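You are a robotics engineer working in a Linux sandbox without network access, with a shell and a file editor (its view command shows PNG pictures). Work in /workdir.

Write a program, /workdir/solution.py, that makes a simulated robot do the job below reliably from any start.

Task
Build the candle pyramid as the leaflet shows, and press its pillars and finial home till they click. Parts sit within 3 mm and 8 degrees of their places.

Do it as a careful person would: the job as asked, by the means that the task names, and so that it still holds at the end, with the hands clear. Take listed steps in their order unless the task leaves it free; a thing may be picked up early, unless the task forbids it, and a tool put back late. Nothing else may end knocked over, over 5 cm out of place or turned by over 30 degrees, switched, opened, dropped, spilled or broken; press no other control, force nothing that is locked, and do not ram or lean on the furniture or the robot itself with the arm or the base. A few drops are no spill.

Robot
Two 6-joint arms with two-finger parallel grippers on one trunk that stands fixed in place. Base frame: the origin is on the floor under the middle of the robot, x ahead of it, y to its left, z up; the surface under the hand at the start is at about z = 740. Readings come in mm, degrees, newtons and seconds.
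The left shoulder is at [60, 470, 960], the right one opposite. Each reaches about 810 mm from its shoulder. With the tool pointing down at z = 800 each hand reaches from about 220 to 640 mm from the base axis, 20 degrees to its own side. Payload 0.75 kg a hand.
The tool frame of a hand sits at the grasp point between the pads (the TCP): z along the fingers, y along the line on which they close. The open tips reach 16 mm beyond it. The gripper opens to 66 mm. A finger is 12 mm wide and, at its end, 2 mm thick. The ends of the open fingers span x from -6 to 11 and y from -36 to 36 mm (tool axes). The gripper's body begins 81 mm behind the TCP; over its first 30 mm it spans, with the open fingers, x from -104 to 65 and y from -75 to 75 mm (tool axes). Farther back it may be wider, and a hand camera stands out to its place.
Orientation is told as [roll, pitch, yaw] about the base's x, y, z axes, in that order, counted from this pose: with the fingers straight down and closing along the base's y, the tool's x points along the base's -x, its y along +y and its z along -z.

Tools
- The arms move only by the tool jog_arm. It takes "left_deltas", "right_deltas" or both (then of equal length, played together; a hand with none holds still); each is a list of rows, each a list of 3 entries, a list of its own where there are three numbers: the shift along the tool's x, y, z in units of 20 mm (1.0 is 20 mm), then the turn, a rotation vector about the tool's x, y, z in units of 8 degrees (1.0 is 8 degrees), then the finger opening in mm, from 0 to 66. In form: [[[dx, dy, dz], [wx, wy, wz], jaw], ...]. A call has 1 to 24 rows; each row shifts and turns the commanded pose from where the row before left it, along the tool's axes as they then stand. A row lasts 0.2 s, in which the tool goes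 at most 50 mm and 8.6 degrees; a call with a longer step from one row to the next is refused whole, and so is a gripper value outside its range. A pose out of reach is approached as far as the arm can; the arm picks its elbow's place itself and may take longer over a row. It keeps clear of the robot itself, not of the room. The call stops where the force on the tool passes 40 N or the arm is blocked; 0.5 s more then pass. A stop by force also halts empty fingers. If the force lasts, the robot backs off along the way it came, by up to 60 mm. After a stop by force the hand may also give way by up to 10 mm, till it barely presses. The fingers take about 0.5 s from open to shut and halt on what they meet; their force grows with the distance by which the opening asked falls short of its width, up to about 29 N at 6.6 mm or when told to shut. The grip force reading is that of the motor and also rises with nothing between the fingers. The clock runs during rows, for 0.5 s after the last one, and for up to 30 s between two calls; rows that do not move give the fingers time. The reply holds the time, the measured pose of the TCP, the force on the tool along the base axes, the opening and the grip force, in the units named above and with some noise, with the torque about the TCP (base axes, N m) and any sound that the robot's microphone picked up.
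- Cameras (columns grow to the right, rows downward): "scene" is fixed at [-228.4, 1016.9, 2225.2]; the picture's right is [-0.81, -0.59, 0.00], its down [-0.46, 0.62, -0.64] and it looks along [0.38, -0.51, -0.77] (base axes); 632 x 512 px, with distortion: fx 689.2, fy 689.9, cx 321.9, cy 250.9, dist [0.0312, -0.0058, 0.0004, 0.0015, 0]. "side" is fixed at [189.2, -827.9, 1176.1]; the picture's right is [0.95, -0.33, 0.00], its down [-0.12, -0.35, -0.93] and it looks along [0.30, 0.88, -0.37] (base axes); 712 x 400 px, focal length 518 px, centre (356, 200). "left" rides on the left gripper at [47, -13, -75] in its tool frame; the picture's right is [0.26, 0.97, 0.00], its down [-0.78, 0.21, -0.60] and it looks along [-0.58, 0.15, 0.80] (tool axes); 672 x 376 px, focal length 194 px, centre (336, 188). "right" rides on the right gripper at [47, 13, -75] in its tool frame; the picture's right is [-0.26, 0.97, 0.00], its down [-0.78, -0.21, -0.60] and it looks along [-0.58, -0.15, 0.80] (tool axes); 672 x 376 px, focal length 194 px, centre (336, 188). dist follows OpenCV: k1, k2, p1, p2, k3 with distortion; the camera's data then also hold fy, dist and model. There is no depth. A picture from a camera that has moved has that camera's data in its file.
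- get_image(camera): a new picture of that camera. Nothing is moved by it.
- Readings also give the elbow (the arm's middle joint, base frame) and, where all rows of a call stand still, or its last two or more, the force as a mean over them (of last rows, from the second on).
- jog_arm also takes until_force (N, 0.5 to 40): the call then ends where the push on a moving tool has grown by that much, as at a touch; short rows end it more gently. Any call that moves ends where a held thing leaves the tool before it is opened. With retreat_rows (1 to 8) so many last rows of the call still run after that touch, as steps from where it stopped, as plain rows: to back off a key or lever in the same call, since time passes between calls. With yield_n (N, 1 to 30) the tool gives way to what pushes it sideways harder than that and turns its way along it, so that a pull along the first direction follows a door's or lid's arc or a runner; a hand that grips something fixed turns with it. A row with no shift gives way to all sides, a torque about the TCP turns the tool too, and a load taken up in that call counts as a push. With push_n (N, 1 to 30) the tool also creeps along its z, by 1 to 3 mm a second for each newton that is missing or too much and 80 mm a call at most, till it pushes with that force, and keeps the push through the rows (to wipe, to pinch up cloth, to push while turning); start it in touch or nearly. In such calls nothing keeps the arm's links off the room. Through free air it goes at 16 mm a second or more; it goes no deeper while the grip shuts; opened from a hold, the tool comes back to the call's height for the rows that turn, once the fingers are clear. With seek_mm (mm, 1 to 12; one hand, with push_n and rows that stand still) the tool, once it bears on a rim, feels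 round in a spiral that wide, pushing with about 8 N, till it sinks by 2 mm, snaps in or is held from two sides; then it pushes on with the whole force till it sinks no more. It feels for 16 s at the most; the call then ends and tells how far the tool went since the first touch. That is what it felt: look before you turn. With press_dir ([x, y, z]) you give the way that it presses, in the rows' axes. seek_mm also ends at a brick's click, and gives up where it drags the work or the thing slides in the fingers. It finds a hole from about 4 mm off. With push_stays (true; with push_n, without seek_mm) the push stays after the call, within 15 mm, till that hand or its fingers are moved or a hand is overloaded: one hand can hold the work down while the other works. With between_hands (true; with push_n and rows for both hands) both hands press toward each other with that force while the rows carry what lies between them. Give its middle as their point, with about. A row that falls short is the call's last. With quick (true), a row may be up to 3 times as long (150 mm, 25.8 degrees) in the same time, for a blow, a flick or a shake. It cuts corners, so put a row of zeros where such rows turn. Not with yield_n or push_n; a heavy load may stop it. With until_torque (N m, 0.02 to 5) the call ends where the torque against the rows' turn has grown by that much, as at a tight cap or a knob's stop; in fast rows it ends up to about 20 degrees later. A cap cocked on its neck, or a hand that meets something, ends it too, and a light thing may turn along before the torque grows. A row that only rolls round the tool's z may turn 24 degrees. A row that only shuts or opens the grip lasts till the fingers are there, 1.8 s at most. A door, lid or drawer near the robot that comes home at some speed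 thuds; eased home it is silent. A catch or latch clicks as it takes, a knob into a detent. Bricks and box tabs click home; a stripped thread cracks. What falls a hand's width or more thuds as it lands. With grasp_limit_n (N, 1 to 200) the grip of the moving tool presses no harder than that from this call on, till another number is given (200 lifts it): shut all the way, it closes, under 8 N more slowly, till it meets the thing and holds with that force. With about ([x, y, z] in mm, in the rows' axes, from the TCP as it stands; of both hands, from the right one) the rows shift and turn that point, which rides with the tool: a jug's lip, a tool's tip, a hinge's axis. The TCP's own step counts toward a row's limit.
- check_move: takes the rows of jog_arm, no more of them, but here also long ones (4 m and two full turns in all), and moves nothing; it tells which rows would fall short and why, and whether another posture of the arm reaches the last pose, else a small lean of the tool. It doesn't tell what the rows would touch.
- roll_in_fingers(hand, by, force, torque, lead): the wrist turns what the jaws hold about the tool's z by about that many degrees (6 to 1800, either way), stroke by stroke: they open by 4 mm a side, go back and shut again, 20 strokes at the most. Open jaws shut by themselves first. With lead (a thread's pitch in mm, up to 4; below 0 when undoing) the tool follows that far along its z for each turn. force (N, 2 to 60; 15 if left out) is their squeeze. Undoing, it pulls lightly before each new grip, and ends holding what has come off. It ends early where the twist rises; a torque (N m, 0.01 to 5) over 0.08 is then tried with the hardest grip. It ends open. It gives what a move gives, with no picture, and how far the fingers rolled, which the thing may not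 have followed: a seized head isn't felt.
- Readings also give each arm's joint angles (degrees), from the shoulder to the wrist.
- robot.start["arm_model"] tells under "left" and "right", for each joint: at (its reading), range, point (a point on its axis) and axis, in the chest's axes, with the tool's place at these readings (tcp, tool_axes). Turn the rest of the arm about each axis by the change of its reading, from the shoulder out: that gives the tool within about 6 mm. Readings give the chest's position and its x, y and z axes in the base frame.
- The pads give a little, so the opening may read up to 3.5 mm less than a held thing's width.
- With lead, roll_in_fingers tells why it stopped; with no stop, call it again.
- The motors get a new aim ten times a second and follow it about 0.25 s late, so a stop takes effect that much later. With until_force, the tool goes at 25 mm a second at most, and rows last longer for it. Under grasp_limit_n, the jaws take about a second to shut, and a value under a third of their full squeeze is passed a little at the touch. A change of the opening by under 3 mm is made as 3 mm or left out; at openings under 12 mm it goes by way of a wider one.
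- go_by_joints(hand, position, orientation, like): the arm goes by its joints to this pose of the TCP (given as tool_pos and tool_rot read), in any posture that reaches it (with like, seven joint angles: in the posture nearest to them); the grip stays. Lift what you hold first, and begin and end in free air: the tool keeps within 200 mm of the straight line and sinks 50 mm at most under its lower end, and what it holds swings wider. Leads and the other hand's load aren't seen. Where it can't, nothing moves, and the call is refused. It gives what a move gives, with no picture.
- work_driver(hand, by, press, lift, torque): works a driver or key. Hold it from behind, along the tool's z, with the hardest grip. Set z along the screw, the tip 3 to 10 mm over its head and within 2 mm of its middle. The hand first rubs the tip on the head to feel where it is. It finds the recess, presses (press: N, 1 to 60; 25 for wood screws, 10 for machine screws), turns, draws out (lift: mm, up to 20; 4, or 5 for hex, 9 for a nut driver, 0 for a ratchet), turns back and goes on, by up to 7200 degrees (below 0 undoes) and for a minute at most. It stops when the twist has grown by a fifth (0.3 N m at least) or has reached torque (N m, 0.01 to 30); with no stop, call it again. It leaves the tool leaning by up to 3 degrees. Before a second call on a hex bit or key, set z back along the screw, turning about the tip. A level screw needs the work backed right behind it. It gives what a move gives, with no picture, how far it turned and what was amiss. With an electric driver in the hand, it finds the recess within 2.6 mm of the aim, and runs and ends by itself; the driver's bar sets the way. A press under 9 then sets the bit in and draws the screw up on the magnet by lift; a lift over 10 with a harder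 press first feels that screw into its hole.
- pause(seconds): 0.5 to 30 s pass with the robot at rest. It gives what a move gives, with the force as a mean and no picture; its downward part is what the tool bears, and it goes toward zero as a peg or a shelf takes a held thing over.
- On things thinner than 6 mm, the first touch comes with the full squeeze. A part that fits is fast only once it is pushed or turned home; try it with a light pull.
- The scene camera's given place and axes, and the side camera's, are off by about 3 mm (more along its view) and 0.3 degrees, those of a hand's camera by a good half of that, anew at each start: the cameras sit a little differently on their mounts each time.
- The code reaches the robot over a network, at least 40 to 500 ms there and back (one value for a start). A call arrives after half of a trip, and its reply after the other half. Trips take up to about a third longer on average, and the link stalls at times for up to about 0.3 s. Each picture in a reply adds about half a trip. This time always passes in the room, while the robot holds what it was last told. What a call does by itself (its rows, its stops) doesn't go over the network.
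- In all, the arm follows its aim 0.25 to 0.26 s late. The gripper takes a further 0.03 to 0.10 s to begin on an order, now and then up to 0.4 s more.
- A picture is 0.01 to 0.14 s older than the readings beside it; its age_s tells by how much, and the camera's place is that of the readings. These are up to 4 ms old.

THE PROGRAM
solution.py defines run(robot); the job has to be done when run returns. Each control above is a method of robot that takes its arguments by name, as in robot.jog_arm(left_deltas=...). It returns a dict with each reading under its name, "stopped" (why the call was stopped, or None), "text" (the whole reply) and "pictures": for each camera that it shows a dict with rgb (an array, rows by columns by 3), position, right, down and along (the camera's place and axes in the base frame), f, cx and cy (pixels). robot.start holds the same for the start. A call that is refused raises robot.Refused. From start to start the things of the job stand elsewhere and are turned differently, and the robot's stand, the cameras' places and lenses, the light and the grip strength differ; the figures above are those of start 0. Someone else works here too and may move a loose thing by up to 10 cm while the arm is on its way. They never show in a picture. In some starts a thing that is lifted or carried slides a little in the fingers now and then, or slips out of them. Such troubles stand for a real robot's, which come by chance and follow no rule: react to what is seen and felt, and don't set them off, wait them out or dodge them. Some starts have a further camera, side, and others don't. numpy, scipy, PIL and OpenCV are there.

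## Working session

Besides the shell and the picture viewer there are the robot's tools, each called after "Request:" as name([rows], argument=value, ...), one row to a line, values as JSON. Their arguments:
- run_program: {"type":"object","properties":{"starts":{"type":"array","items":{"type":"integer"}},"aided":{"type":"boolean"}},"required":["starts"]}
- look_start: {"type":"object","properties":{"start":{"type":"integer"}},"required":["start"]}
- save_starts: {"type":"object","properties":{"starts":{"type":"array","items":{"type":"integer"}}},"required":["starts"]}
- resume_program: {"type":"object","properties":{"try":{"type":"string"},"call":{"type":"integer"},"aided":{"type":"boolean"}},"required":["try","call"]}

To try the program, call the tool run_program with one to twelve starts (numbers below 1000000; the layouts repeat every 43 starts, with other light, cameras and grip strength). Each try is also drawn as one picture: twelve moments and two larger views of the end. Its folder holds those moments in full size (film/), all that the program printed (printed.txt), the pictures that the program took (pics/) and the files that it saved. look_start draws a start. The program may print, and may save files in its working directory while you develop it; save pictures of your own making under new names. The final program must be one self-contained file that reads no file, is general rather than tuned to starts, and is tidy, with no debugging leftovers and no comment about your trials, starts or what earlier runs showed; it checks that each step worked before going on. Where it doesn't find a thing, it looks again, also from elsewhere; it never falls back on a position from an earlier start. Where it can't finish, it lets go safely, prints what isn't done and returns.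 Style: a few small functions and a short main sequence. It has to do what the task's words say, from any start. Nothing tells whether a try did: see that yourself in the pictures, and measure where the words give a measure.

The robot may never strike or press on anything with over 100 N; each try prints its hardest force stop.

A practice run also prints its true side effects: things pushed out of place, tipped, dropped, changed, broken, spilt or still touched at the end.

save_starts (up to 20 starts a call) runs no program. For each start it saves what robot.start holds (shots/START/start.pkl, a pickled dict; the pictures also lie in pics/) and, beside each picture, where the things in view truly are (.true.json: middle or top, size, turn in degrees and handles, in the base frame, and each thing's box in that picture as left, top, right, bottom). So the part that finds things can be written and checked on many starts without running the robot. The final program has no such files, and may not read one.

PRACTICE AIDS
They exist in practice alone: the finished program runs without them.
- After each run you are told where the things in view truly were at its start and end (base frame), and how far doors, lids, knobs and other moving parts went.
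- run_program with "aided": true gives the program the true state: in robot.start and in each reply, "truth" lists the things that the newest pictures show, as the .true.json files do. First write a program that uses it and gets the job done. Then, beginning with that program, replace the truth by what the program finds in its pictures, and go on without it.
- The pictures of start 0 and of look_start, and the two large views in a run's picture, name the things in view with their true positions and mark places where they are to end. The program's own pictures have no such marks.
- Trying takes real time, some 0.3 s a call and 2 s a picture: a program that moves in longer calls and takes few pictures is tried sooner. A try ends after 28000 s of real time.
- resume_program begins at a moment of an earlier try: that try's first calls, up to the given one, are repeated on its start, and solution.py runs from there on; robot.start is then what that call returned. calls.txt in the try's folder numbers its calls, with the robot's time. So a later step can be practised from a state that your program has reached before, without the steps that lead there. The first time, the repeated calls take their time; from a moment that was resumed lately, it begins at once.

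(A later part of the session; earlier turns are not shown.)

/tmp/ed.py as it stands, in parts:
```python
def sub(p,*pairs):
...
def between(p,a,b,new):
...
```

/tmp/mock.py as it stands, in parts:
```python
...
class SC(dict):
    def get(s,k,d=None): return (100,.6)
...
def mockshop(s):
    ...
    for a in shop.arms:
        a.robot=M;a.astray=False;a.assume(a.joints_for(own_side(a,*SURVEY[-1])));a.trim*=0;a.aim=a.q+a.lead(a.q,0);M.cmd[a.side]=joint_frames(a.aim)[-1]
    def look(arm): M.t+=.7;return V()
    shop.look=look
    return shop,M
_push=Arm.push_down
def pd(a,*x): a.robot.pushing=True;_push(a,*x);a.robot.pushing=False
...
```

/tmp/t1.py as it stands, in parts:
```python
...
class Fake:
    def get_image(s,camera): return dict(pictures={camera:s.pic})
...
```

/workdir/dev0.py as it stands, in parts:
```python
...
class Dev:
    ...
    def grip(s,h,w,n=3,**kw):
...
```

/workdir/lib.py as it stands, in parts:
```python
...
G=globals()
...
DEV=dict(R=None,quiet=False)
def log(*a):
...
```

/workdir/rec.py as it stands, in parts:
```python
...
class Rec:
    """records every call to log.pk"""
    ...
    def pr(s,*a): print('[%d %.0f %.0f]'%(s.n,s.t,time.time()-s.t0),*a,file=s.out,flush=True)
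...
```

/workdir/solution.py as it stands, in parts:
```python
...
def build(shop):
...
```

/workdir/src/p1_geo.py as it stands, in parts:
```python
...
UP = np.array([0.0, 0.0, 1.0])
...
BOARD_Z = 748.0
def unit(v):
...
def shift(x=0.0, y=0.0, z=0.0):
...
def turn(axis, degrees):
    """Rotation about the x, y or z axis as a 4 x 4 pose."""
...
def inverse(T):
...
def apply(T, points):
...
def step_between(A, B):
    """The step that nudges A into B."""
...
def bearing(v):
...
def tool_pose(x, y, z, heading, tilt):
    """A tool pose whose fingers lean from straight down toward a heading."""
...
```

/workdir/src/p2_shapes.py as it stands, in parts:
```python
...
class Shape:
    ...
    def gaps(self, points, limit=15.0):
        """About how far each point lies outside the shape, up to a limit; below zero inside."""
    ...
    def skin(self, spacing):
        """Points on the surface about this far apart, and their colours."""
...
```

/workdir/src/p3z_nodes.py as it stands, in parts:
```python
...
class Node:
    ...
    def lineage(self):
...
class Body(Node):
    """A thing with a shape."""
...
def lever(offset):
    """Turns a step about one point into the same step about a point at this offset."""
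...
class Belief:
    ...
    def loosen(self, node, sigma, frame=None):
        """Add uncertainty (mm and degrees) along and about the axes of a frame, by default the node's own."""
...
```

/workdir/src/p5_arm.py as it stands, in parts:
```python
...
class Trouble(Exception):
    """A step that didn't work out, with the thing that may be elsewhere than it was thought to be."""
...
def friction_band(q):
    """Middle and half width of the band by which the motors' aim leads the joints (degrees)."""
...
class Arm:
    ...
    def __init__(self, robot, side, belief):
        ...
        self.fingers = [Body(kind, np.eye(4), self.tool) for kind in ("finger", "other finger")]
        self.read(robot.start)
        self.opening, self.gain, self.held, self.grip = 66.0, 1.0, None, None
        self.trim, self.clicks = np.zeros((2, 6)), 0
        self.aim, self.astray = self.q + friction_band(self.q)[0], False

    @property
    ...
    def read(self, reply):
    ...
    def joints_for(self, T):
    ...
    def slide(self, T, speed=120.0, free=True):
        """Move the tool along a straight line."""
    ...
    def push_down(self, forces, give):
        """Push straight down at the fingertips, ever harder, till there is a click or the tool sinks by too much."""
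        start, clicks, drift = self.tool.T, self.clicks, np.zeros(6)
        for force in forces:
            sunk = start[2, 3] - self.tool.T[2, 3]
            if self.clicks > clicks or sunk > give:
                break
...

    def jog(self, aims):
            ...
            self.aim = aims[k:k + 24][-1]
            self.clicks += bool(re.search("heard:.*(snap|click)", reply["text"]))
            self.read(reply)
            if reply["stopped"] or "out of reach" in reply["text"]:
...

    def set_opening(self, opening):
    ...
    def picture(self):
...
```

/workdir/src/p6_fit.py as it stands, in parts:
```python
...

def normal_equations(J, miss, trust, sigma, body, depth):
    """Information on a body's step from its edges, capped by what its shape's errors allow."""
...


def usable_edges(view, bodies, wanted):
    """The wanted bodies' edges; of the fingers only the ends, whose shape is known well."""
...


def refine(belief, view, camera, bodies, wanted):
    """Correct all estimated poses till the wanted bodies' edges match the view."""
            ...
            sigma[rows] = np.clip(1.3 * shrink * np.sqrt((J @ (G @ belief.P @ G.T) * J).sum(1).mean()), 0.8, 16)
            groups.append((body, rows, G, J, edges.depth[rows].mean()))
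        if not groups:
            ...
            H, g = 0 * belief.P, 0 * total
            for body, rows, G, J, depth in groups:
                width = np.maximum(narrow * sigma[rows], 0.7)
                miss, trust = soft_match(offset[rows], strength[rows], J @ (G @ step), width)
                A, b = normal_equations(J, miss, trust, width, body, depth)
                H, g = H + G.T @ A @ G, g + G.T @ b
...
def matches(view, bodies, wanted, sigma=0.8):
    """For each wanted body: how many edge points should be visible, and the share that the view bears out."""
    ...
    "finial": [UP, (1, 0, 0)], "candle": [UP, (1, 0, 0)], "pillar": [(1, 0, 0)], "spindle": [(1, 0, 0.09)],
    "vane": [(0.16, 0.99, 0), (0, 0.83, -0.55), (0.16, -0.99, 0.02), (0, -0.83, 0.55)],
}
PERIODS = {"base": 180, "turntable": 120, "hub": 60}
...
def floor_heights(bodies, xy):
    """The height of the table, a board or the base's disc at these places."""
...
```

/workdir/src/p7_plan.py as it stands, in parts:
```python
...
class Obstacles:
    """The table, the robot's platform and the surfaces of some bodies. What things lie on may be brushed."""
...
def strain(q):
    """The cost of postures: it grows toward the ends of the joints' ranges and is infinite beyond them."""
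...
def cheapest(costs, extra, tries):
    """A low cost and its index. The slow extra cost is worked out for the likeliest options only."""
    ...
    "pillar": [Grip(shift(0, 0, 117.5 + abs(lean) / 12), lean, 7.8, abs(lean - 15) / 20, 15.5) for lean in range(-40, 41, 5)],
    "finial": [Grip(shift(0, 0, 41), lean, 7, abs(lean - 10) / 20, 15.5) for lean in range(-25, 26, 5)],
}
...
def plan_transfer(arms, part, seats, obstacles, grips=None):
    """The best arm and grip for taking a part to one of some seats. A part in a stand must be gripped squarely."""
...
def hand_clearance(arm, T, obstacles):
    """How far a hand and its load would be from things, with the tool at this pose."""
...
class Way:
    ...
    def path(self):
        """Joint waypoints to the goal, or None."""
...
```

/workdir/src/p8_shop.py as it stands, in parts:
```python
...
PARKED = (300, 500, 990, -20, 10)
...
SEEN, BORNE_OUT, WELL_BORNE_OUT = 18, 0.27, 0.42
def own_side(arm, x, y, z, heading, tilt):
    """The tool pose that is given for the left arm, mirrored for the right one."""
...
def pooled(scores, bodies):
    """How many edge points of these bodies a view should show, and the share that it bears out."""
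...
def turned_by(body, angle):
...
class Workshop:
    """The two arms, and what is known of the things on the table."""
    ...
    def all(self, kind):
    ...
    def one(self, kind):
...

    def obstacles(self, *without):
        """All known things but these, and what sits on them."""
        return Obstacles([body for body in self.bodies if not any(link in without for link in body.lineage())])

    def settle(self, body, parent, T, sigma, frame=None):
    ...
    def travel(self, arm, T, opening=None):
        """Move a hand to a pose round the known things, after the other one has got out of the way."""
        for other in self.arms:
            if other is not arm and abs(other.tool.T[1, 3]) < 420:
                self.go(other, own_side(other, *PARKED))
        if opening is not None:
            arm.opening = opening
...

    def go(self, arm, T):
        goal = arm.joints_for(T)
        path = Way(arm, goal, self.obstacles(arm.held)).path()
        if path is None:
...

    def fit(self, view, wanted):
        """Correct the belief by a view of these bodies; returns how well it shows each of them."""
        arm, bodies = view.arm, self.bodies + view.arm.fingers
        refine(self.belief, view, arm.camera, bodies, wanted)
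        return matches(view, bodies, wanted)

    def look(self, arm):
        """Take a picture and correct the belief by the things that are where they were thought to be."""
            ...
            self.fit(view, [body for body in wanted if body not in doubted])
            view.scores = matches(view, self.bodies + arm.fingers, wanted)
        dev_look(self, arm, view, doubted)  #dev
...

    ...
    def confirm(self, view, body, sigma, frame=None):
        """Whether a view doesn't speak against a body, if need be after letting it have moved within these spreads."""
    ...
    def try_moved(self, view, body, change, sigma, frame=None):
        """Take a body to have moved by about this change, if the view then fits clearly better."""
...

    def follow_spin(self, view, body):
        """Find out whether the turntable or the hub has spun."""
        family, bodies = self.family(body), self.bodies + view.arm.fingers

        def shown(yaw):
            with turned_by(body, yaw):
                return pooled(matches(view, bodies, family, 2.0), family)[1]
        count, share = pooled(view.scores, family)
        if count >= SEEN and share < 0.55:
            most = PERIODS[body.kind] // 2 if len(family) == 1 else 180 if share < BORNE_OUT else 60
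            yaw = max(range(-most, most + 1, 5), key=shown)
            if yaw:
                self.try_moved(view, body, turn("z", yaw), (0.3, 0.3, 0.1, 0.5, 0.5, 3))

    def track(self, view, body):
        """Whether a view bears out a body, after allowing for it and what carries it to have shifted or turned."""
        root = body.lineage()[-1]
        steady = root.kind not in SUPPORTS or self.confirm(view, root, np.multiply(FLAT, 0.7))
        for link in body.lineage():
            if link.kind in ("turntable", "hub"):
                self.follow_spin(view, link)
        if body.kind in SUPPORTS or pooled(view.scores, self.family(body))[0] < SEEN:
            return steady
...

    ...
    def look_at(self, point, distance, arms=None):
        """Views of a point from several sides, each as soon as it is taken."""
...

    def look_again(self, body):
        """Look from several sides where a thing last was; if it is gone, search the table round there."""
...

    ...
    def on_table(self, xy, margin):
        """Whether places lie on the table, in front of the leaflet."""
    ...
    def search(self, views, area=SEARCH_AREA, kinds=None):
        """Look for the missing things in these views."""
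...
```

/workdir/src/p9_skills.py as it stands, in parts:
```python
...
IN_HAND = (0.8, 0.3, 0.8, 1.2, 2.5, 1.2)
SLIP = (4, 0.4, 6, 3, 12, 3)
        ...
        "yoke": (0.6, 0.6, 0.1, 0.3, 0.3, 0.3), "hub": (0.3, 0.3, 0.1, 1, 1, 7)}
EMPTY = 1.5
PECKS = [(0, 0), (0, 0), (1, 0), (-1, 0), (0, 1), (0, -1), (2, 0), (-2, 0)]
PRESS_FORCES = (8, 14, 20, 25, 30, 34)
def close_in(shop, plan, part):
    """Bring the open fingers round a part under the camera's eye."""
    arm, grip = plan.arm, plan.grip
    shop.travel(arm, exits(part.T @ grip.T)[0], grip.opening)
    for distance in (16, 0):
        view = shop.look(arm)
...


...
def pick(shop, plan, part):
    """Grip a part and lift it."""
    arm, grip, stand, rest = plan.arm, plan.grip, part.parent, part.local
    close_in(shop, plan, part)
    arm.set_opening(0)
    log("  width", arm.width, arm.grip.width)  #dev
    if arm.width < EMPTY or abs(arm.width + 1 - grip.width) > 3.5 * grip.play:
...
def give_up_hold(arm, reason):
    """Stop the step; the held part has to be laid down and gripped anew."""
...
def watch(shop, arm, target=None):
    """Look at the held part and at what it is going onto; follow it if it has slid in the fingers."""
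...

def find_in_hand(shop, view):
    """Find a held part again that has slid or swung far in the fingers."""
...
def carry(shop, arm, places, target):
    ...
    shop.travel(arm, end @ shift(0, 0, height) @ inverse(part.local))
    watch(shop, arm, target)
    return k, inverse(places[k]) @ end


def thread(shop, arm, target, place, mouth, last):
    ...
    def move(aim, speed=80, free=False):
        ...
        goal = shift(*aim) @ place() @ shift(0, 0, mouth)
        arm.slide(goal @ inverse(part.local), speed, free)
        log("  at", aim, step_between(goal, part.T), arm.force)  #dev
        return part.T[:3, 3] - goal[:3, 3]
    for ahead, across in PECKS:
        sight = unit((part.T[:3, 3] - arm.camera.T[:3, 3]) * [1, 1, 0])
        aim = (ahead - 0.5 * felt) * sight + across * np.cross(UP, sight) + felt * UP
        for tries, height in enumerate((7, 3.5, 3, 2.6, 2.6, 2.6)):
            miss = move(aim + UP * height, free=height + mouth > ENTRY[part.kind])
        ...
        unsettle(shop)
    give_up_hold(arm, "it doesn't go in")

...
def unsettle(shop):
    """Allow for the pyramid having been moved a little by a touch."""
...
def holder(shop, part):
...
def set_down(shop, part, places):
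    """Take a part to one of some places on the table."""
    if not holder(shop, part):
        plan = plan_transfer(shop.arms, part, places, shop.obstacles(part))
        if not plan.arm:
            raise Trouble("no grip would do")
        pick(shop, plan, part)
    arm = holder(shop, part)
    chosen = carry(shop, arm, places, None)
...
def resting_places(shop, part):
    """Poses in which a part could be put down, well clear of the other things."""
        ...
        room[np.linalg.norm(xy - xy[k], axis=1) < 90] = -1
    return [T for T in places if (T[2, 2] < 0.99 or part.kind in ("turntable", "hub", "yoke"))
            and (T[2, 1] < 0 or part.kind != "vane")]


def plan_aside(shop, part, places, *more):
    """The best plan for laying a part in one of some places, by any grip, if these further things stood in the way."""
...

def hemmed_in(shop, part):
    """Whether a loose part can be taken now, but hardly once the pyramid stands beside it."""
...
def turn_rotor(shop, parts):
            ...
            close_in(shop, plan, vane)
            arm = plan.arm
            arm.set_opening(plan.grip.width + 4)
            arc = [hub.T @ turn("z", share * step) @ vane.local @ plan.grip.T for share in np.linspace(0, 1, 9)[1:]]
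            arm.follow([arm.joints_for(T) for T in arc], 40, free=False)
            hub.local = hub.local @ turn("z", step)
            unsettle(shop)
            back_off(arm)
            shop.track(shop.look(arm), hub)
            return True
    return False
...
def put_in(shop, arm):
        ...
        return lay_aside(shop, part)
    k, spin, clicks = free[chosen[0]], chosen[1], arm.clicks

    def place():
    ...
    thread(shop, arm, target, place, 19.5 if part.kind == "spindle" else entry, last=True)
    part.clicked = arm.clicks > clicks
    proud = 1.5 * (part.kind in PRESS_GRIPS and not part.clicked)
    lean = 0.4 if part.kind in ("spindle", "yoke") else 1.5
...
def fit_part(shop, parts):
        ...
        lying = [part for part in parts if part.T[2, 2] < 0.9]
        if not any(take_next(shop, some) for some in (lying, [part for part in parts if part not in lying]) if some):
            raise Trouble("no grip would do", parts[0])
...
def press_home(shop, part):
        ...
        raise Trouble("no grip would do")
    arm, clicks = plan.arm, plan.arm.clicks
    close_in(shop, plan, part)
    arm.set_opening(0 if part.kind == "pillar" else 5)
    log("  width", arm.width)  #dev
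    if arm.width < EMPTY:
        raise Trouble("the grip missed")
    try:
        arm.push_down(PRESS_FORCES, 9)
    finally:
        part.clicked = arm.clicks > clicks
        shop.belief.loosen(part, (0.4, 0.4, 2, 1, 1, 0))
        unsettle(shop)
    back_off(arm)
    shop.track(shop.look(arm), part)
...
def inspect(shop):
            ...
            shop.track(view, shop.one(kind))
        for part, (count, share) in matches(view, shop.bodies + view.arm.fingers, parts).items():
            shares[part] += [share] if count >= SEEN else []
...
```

```bash
cd /workdir; cat > /tmp/e6.py <<'E'
from ed import *
sub('p5_arm.py',
('''        self.read(robot.start)
        self.opening, self.gain, self.held, self.grip = 66.0, 1.0, None, None
        self.trim, self.clicks = np.zeros((2, 6)), 0
        self.aim, self.astray = self.q + friction_band(self.q)[0], False
''','''        self.palm = Body("palm", np.eye(4), self.tool)
        self.read(robot.start)
        self.opening, self.gain, self.trim = 66.0, 1.0, np.zeros((2, 6))
        self.work = self.held = self.grip = None
        self.aim, self.astray = self.q + friction_band(self.q)[0], False
'''),
('''        start, clicks, drift = self.tool.T, self.clicks, np.zeros(6)''','''        start, drift = self.tool.T, np.zeros(6)'''),
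('''            if self.clicks > clicks or sunk > give:''','''            if self.work.clicked or sunk > give:'''),
('''            self.clicks += bool(re.search("heard:.*(snap|click)", reply["text"]))
''','''            if self.work and re.search("heard:.*(snap|click)", reply["text"]):
                self.work.clicked = True
'''))
between('p6_fit.py','def normal_equations','def usable_edges','''def shape_errors(body, points, eye, camera):
    """The covariance of the error in a body's step that comes from its shape being a little unlike the model's.

    Distance and tilt toward the camera suffer most, and further looks at a held part would only repeat that error.
    """
    ray, radius = points.mean(0) - eye, body.shape.radius
    distance, along = np.linalg.norm(ray), np.outer(unit(ray), unit(ray))
    error, doubt = 0.08 + 0.0006 * distance + 0.001 * radius, 0.7 if body.parent is camera.parent else 0.2
    C = np.zeros((6, 6))
    C[:3, :3] = error ** 2 * np.eye(3) + (doubt * distance / radius) ** 2 * along
    C[3:, 3:] = np.degrees(1 / radius) ** 2 * (error ** 2 * np.eye(3) + (3 * doubt) ** 2 * (np.eye(3) - along))
    M = lever(body.middle - points.mean(0))
    return M @ C @ M.T


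def normal_equations(J, miss, trust, sigma, errors):
    """Information on a body's step from its edges, capped by what its shape's errors allow."""
    weight = trust / np.maximum(sigma, 0.9) ** 2
    H, g = (J.T * weight) @ J, (J.T * weight) @ miss
    cap = np.linalg.inv(np.eye(6) + H @ errors)
    return cap @ H, cap @ g


''')
sub('p6_fit.py',
('groups.append((body, rows, G, J, edges.depth[rows].mean()))','groups.append((rows, G, J, shape_errors(body, edges.points[rows], view.T[:3, 3], camera)))'),
('for body, rows, G, J, depth in groups:','for rows, G, J, errors in groups:'),
('normal_equations(J, miss, trust, width, body, depth)','normal_equations(J, miss, trust, width, errors)'),
('(0.16, -0.99, 0.02), (0, -0.83, 0.55)],','(0.16, -0.99, 0.02), (0, -0.9, 0.4), (-0.12, -0.68, 0.72)],'))
sub('p8_shop.py',
('''    def obstacles(self, *without):
        """All known things but these, and what sits on them."""
        return Obstacles([body for body in self.bodies if not any(link in without for link in body.lineage())])
''','''    def other(self, arm):
        return self.arms[1 - self.arms.index(arm)]

    def around(self, arm):
        """All that an arm's camera may see."""
        return self.bodies + arm.fingers + self.other(arm).fingers + [self.other(arm).palm]

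    def obstacles(self, *without):
        """All known things but these, and what sits on them."""
        return Obstacles([body for body in self.bodies if not any(link in without for link in body.lineage())])

    def in_the_way(self, arm):
        """All that a hand and its load have to keep clear of."""
        return Obstacles([body for body in self.around(arm) if body.parent is not arm.tool])
'''),
('''        for other in self.arms:
            if other is not arm and abs(other.tool.T[1, 3]) < 420:
                self.go(other, own_side(other, *PARKED))
''','''        other = self.other(arm)
        if abs(other.tool.T[1, 3]) < 420:
            self.go(other, own_side(other, *PARKED))
'''),
('self.obstacles(arm.held)).path()','self.in_the_way(arm)).path()'),
('''        arm, bodies = view.arm, self.bodies + view.arm.fingers
        refine(self.belief, view, arm.camera, bodies, wanted)
''','''        bodies = self.around(view.arm)
        refine(self.belief, view, view.arm.camera, bodies, wanted)
'''),
('view.scores = matches(view, self.bodies + arm.fingers, wanted)','view.scores = matches(view, self.around(arm), wanted)'),
('''        for link in body.lineage():
            if link.kind in ("turntable", "hub"):
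                self.follow_spin(view, link)
''','''        for link in body.lineage():
            if link.kind in ("turntable", "hub") or self.family(link) == self.all("base"):
                self.follow_spin(view, link)
'''))
between('p8_shop.py','    def follow_spin','    def track','''    def follow_spin(self, view, body):
        """Find out whether a round body has spun; by whole steps of its pattern only if what it carries is missed."""
        family, period = self.family(body), PERIODS[body.kind]

        def scores(yaw):
            with turned_by(body, yaw):
                return matches(view, self.around(view.arm), family, 2.0).values()

        def shown(yaw):
            return sum(count * (share - 0.3) for count, share in scores(yaw))
        count, share = pooled(view.scores, family)
        if count >= SEEN and share < 0.55:
            yaw = max(range(-period // 2, period // 2, 5), key=shown)
            if len(family) > 1 and any(count > 3 * SEEN and share < 0.25 for count, share in scores(yaw)):
                yaw = max(range(yaw, yaw + 360, period), key=shown)
            if yaw:
                self.try_moved(view, body, turn("z", yaw), (0.3, 0.3, 0.1, 0.5, 0.5, 3))

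''')
sub('p8_shop.py',('''    def look_again(self, body):''','''    def look_across(self, arm, point):
        """The other hand's view of a point near a hand, from across that hand's line of sight; None if there is none."""
        other, obstacles = self.other(arm), self.in_the_way(self.other(arm))
        sight, stops, costs = bearing(point - arm.camera.T[:3, 3]), [], []
        for heading, slope, distance, swing, tilt in itertools.product(
                range(0, 360, 15), (25, 35, 45), (170, 210, 260), (-40, -20, 0, 20, 40), (0, 20)):
            eye = point - distance * tool_pose(0, 0, 0, heading, 90 - slope)[:3, 2]
            stops.append(tool_pose(*eye, heading + swing, tilt) @ shift(*-other.camera.local[:3, 3]))
            costs.append(distance / 60 + abs(swing) / 40 + 5 * math.cos(math.radians(heading - sight)) ** 2)

        def hindrance(k):
            line = np.linspace(point, apply(stops[k], other.camera.local[:3, 3]), 60)[7:]
            free = all(body.shape.gaps(apply(inverse(body.T), line), 3).min() > 2
                       for body in self.around(other) if body not in [arm.held] + other.fingers)
            return 0.0 if free and hand_clearance(other, stops[k] @ shift(-15, 0, 15), obstacles) > 20 \\
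                and hand_clearance(other, stops[k], obstacles) > 20 else np.inf
        cost, k = cheapest(costs + strain(other.joints_for(np.array(stops))), hindrance, 1)
        log("  across", round(cost, 1), k is not None and (round(bearing(point - apply(stops[k], other.camera.local[:3, 3])) - sight), stops[k][:3, 3].round()))  #dev
        if cost > 9:
            return None
        if np.linalg.norm(other.tool.T[:3, 3] - stops[k][:3, 3]) > 10:
            self.go(other, stops[k])
        return self.look(other)

    def look_again(self, body):'''))
sub('p9_skills.py',
('''    arm, grip = plan.arm, plan.grip
    shop.travel(arm, exits''','''    arm, grip = plan.arm, plan.grip
    arm.work = part
    shop.travel(arm, exits'''),
('''def find_in_hand(shop, view):''','''def watch_across(shop, arm):
    """Let the other hand's camera tell how far the held part is from this hand's camera."""
    part, pads = arm.held, arm.tool.T @ arm.grip.pads
    shop.belief.loosen(part, IN_HAND, pads)
    before = inverse(shop.one("base").T) @ part.T  #dev
    with contextlib.suppress(Trouble):
        view = shop.look_across(arm, part.T[:3, 3] + 5 * UP)
        if view:
            shop.confirm(view, part, SLIP, pads)
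            d = step_between(shop.one("base").T @ before, part.T); sight = unit((part.T[:3, 3] - arm.camera.T[:3, 3]) * [1, 1, 0]); M = np.array([sight, np.cross(UP, sight), UP])  #dev
            log("  ACROSS", part.kind, view.scores.get(part), M @ d[:3], M @ d[3:])  #dev


def find_in_hand(shop, view):'''),
('''        arm.slide(goal @ inverse(part.local), speed, free)
''','''        if np.linalg.norm((goal - part.T)[:2, 3]) > 7:
            raise Trouble("its place has moved")
        arm.slide(goal @ inverse(part.local), speed, free)
'''),
('''    for ahead, across in PECKS:
''','''    for peck, (ahead, across) in enumerate(PECKS):
'''),
('''        aim = (ahead - 0.5 * felt) * sight + across * np.cross(UP, sight) + felt * UP
''','''        aim = ahead * sight + across * np.cross(UP, sight) + felt * UP
'''),
('''                watch(shop, arm, target)
                miss =''','''                watch(shop, arm, target)
                if not tries and peck in (1, 4) + DEV.get("across", ()):
                    watch_across(shop, arm)
                miss ='''),
('''    give_up_hold(arm, "it doesn't go in")''','''    raise Trouble("it doesn't go in")'''),
('''    k, spin, clicks = free[chosen[0]], chosen[1], arm.clicks
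''','''    k, spin = free[chosen[0]], chosen[1]
'''),
('''    part.clicked = arm.clicks > clicks
    proud''','''    proud'''),
('''    arm, clicks = plan.arm, plan.arm.clicks
    close_in(shop, plan, part)
    arm.set_opening(0 if part.kind == "pillar" else 5)
    log("  width", arm.width)  #dev
    if arm.width < EMPTY:
        raise Trouble("the grip missed")
    try:
        arm.push_down(PRESS_FORCES, 9)
    finally:
        part.clicked = arm.clicks > clicks
        shop.belief.loosen(part, (0.4, 0.4, 2, 1, 1, 0))
        unsettle(shop)
''','''    arm = plan.arm
    close_in(shop, plan, part)
    shop.belief.loosen(part, (0.4, 0.4, 2, 1, 1, 0))
    unsettle(shop)
    arm.set_opening(0 if part.kind == "pillar" else 5)
    log("  width", arm.width)  #dev
    if arm.width > EMPTY:
        arm.push_down(PRESS_FORCES, 9)
'''),
('''    return [T for T in places if (T[2, 2] < 0.99 or part.kind in ("turntable", "hub", "yoke"))
            and (T[2, 1] < 0 or part.kind != "vane")]
''','''    if part.kind == "vane":
        return [T for T in places if T[2, 1] < -0.95 or T[2, 2] > 0.6]
    return [T for T in places if (T[2, 2] > 0.99) == (part.kind in STANDING) or part.kind == "finial"]
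'''),
('''EMPTY = 1.5
''','''STANDING = ("turntable", "hub", "yoke", "candle")
EMPTY = 1.5
'''),
('''def hemmed_in(shop, part):''','''def stand_up(shop, part):
    """Stand a lying part on its foot, or else lay it handier for that."""
    places = [T for T in resting_places(shop, part) if T[2, 2] > 0.99]
    plan = plan_aside(shop, part, places)
    log("  stand up", round(plan.cost, 2), plan.arm and (plan.arm.side, (plan.grip.T @ plan.grip.pads)[:3, 3], plan.grip.T[:3, 2]))  #dev
    if plan.cost < AWKWARD or not lay_handier(shop, part, places):
        pick(shop, plan, part)
        set_down(shop, part, places)


def hemmed_in(shop, part):'''),
('''    arm, grip, stand, rest = plan.arm, plan.grip, part.parent, part.local
''','''    arm, grip, stand, rest = plan.arm, plan.grip, part.parent, part.local
    if not arm:
        raise Trouble("no grip would do", part)
'''),
('''        plan = plan_transfer(shop.arms, part, places, shop.obstacles(part))
        if not plan.arm:
            raise Trouble("no grip would do")
        pick(shop, plan, part)
''','''        pick(shop, plan_transfer(shop.arms, part, places, shop.obstacles(part)), part)
'''),
('''        if not any(take_next(shop, some)''','''        if lying and lying[0].kind == "finial":
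            stand_up(shop, lying[0])
        elif not any(take_next(shop, some)'''),
('matches(view, shop.bodies + view.arm.fingers, parts)','matches(view, shop.around(view.arm), parts)'),
)
sub('p7_plan.py',('''abs(lean - 10) / 20, 15.5) for lean in range(-25, 26, 5)],''','''abs(lean) / 10, 15.5) for lean in range(-20, 21, 5)],'''))
E
cd /tmp && python3 e6.py && cat >> /tmp/mock.py <<'E'
E
python3 - <<'E'
import re
s=open('/tmp/mock.py').read()
s=s.replace("a.robot=M;a.astray=False;","a.robot=M;a.astray=False;a.work=None;a.palm=Body('palm',np.eye(4),a.tool);")
s=s.replace("    shop.look=look\n    return shop,M","    shop.look=look\n    for b in shop.things+[f for a in shop.arms for f in a.fingers]: b.shape=SHAPES[b.kind]\n    return shop,M")
open('/tmp/mock.py','w').write(s)
E
export OMP_NUM_THREADS=1 OPENBLAS_NUM_THREADS=1; (timeout 560 python3 t19.py "[11]" "TROUBLE,rotor,handier,stand up" > o1.txt 2>&1 &) ; cat > u2.py <<'E'
from mock import *
DEV['across']=(0,)
exec(open('/tmp/t19.py').read().split('\n',1)[1])
E
timeout 560 python3 u2.py "[8]" "TROUBLE,rotor,handier,stand up,across,STEP"; cat o1.txt
```

```text
0.0 STEP the base
0.9 STEP turntable 1
2.1   across 5.3 (-107, array([353., 108., 911.]))
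2.2 STEP fir 1
5.4   across 4.9 (-86, array([263., 146., 834.]))
5.5 STEP toadstool 1
8.1   across 5.3 (-103, array([242.,  98., 930.]))
8.2 STEP snowman 1
10.0   across 4.9 (-83, array([268., 135., 834.]))
10.1 STEP candle 1
12.1   across 5.0 (-111, array([295., 163., 913.]))
12.3 STEP candle 2
14.1   across 5.1 (-100, array([401., 158., 817.]))
14.1 STEP candle 3
15.6   across 5.5 (-97, array([339.,  52., 913.]))
15.7 STEP candle 4
17.2   across 5.8 (-106, array([240., 132., 878.]))
17.3 STEP pillar 1
18.5   across 4.9 (-90, array([304.,  88., 855.]))
18.6 STEP the click of pillar 1
18.9 STEP pillar 2
22.2   across 5.4 (-110, array([280., 155., 848.]))
22.3 STEP the click of pillar 2
22.7 STEP yoke 1
23.4   across 4.4 (91, array([ 318., -181.,  954.]))
23.4 STEP spindle 1
24.7   across 3.5 (-97, array([311.,  73., 911.]))
25.2   across 4.6 (-97, array([278., 113., 855.]))
25.3 STEP hub 1
26.6   across 4.4 (96, array([ 241., -144.,  987.]))
26.6 STEP vane 1
29.3   across 4.4 (84, array([ 245., -115., 1043.]))
29.4 STEP vane 2
31.3   across 4.6 (99, array([ 240.,  -15., 1078.]))
31.5 STEP vane 3
33.1   across 4.5 (84, array([ 381., -156., 1043.]))
33.2 STEP vane 4
34.5   across 4.4 (83, array([ 289., -121., 1078.]))
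34.6 STEP vane 5
35.6   across 4.6 (95, array([ 177.,  -48., 1003.]))
35.8 STEP vane 6
36.7   rotor 30 3.3882730590245145
37.0 STEP vane 6
38.0   across 5.2 (248, array([ 455., -142., 1003.]))
38.1 STEP finial 1
38.8   stand up 1.53 ('left', array([ 0. ,  0. , 32.5]), array([-0.64,  0.01, -0.77]))
39.1 STEP finial 1
39.9   across 4.3 (92, array([ 288., -148., 1038.]))
40.0 STEP the click of finial 1
== 8 None cpu 40 sim 801 calls 357 [348.02 -17.73]
23.0   handier 14 of 48 1.8 2.92 18.3
33.2   handier 16 of 48 1.8 2.72 18.3
37.3   rotor 60 3.43759454664717
38.7   stand up 5.54 ('left', array([ 0. ,  0. , 32.5]), array([-0.89,  0.21, -0.41]))
== 11 None cpu 39 sim 690 calls 336 [408.16  47.93]
```

```bash
cd /workdir; cat > dev16.py <<'E'
import sys; sys.path.insert(0,'/workdir')
import lib
from lib import *
from rec import Rec
import traceback,time
_step=lib.dev_step
def step(shop,name):
    _step(shop,name)
    if time.time()-DEV['R'].t0>DEV['limit']: raise TimeoutError
lib.G['dev_step']=step
def near(shop,body,d):
    for v in shop.look_at(body.middle,d):
        log('NEAR',body.kind,v.scores.get(body),shop.track(v,body))
def bench(shop):
    hub=shop.one('hub');shop.one('base').seat=0
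    V=[v for v in shop.all('vane') if v.parent]
    near(shop,V[0],120);near(shop,shop.one('finial'),105)
    xy=np.mgrid[320:560:10,-100:420:10].reshape(2,-1).T
    P=np.vstack([apply(b.T,b.shape.skin(8)[0]) for b in shop.bodies if b is not hub]);room=cKDTree(P[P[:,2]>BOARD_Z+1,:2]).query(xy)[0]
    F=[floor_heights(shop.bodies,xy+w) for w in 30*(np.array(list(np.ndindex(3,3)))-1)]
    room[(np.ptp(F,axis=0)>0)|~shop.on_table(xy,45)]=0
    k=(np.minimum(room,115)-np.linalg.norm(xy-(400,150),axis=1)/15).argmax();log('HUB TO',xy[k],room[k])
    try: set_down(shop,hub,[shift(*xy[k],F[4][k])])
    except Trouble as t: log('TROUBLE hub',t);recover(shop,t.suspect)
    def nxt(shop):
        f=shop.one('finial');done=sum(v.seat is not None for v in shop.all('vane'))
        lying=sum(v.seat is None and v.T[2,2]<.97 for v in shop.all('vane'))
        if (done<2 or lying and done<3) and not DEV.get('novane'): return f'vane {done+1}',fit_part,[v for v in shop.all('vane') if v.seat is None]
        if f.seat is None:
            if f.T[2,2]>.9 and not DEV.get('seen') and not holder(shop,f): DEV['seen']=1;near(shop,f,110)
            return 'finial 1',fit_part,[f]
        if not f.clicked: return 'click',press_home,f
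    lib.G['next_step']=nxt;lib.G['TRIES']=5
    if (r:=lib.build(shop)) and r.startswith('vane'):
        log('GIVING UP',r);DEV['novane']=1;lib.clear_hands(shop)
        for b in list(shop.missing): shop.missing.remove(b);shop.things.remove(b)
        lib.build(shop)
_jog=Arm.jog
def jog(a,aims):
    if a.held and a.held.kind=='base' and len(aims)>6 and DEV.get('film'):
        try: _jog(a,aims[:5]);a.picture();_jog(a,aims[5:6]);a.picture();_jog(a,aims[6:])
        finally:
            for c in (a.side,'scene','side'):
                with contextlib.suppress(Exception): a.robot.get_image(camera=c)
    else: _jog(a,aims)
Arm.jog=jog
def run(robot):
    R=DEV['R']=Rec(robot);start=int(os.getcwd().split('start')[-1])
    DEV['skip']=[];DEV['limit']=27*60;DEV['across']=(0,)
    try:
        shop=Workshop(R);find_things(shop)
        if start in (259,295,272,271):
            DEV['film']=start in (259,295)
            if start in (272,271): DEV['skip']=['fir','toadstool','snowman']+['candle']*(start==272)
            lib.build(shop)
        else: bench(shop)
    except Exception: R.pr(traceback.format_exc())
    print('ok',R.t)
E
cp dev16.py solution.py; cat > /tmp/u3.py <<'E'
from mock import *
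import dev16
DEV['skip']=[];DEV['across']=(0,);lib.G['dev_step']=lambda s,n:print(n);dev16.near=lambda *a:None;DEV['quiet']=True
for s in (12,):
    shop,M=mockshop(s);dev16.bench(shop);print(M.calls,shop.one('hub').T[:3,3])
E
cd /tmp; OMP_NUM_THREADS=1 python3 u3.py
```

```text
vane 1
vane 2
vane 2
finial 1
finial 1
click
83 [320.07 160.03 740.01]
```

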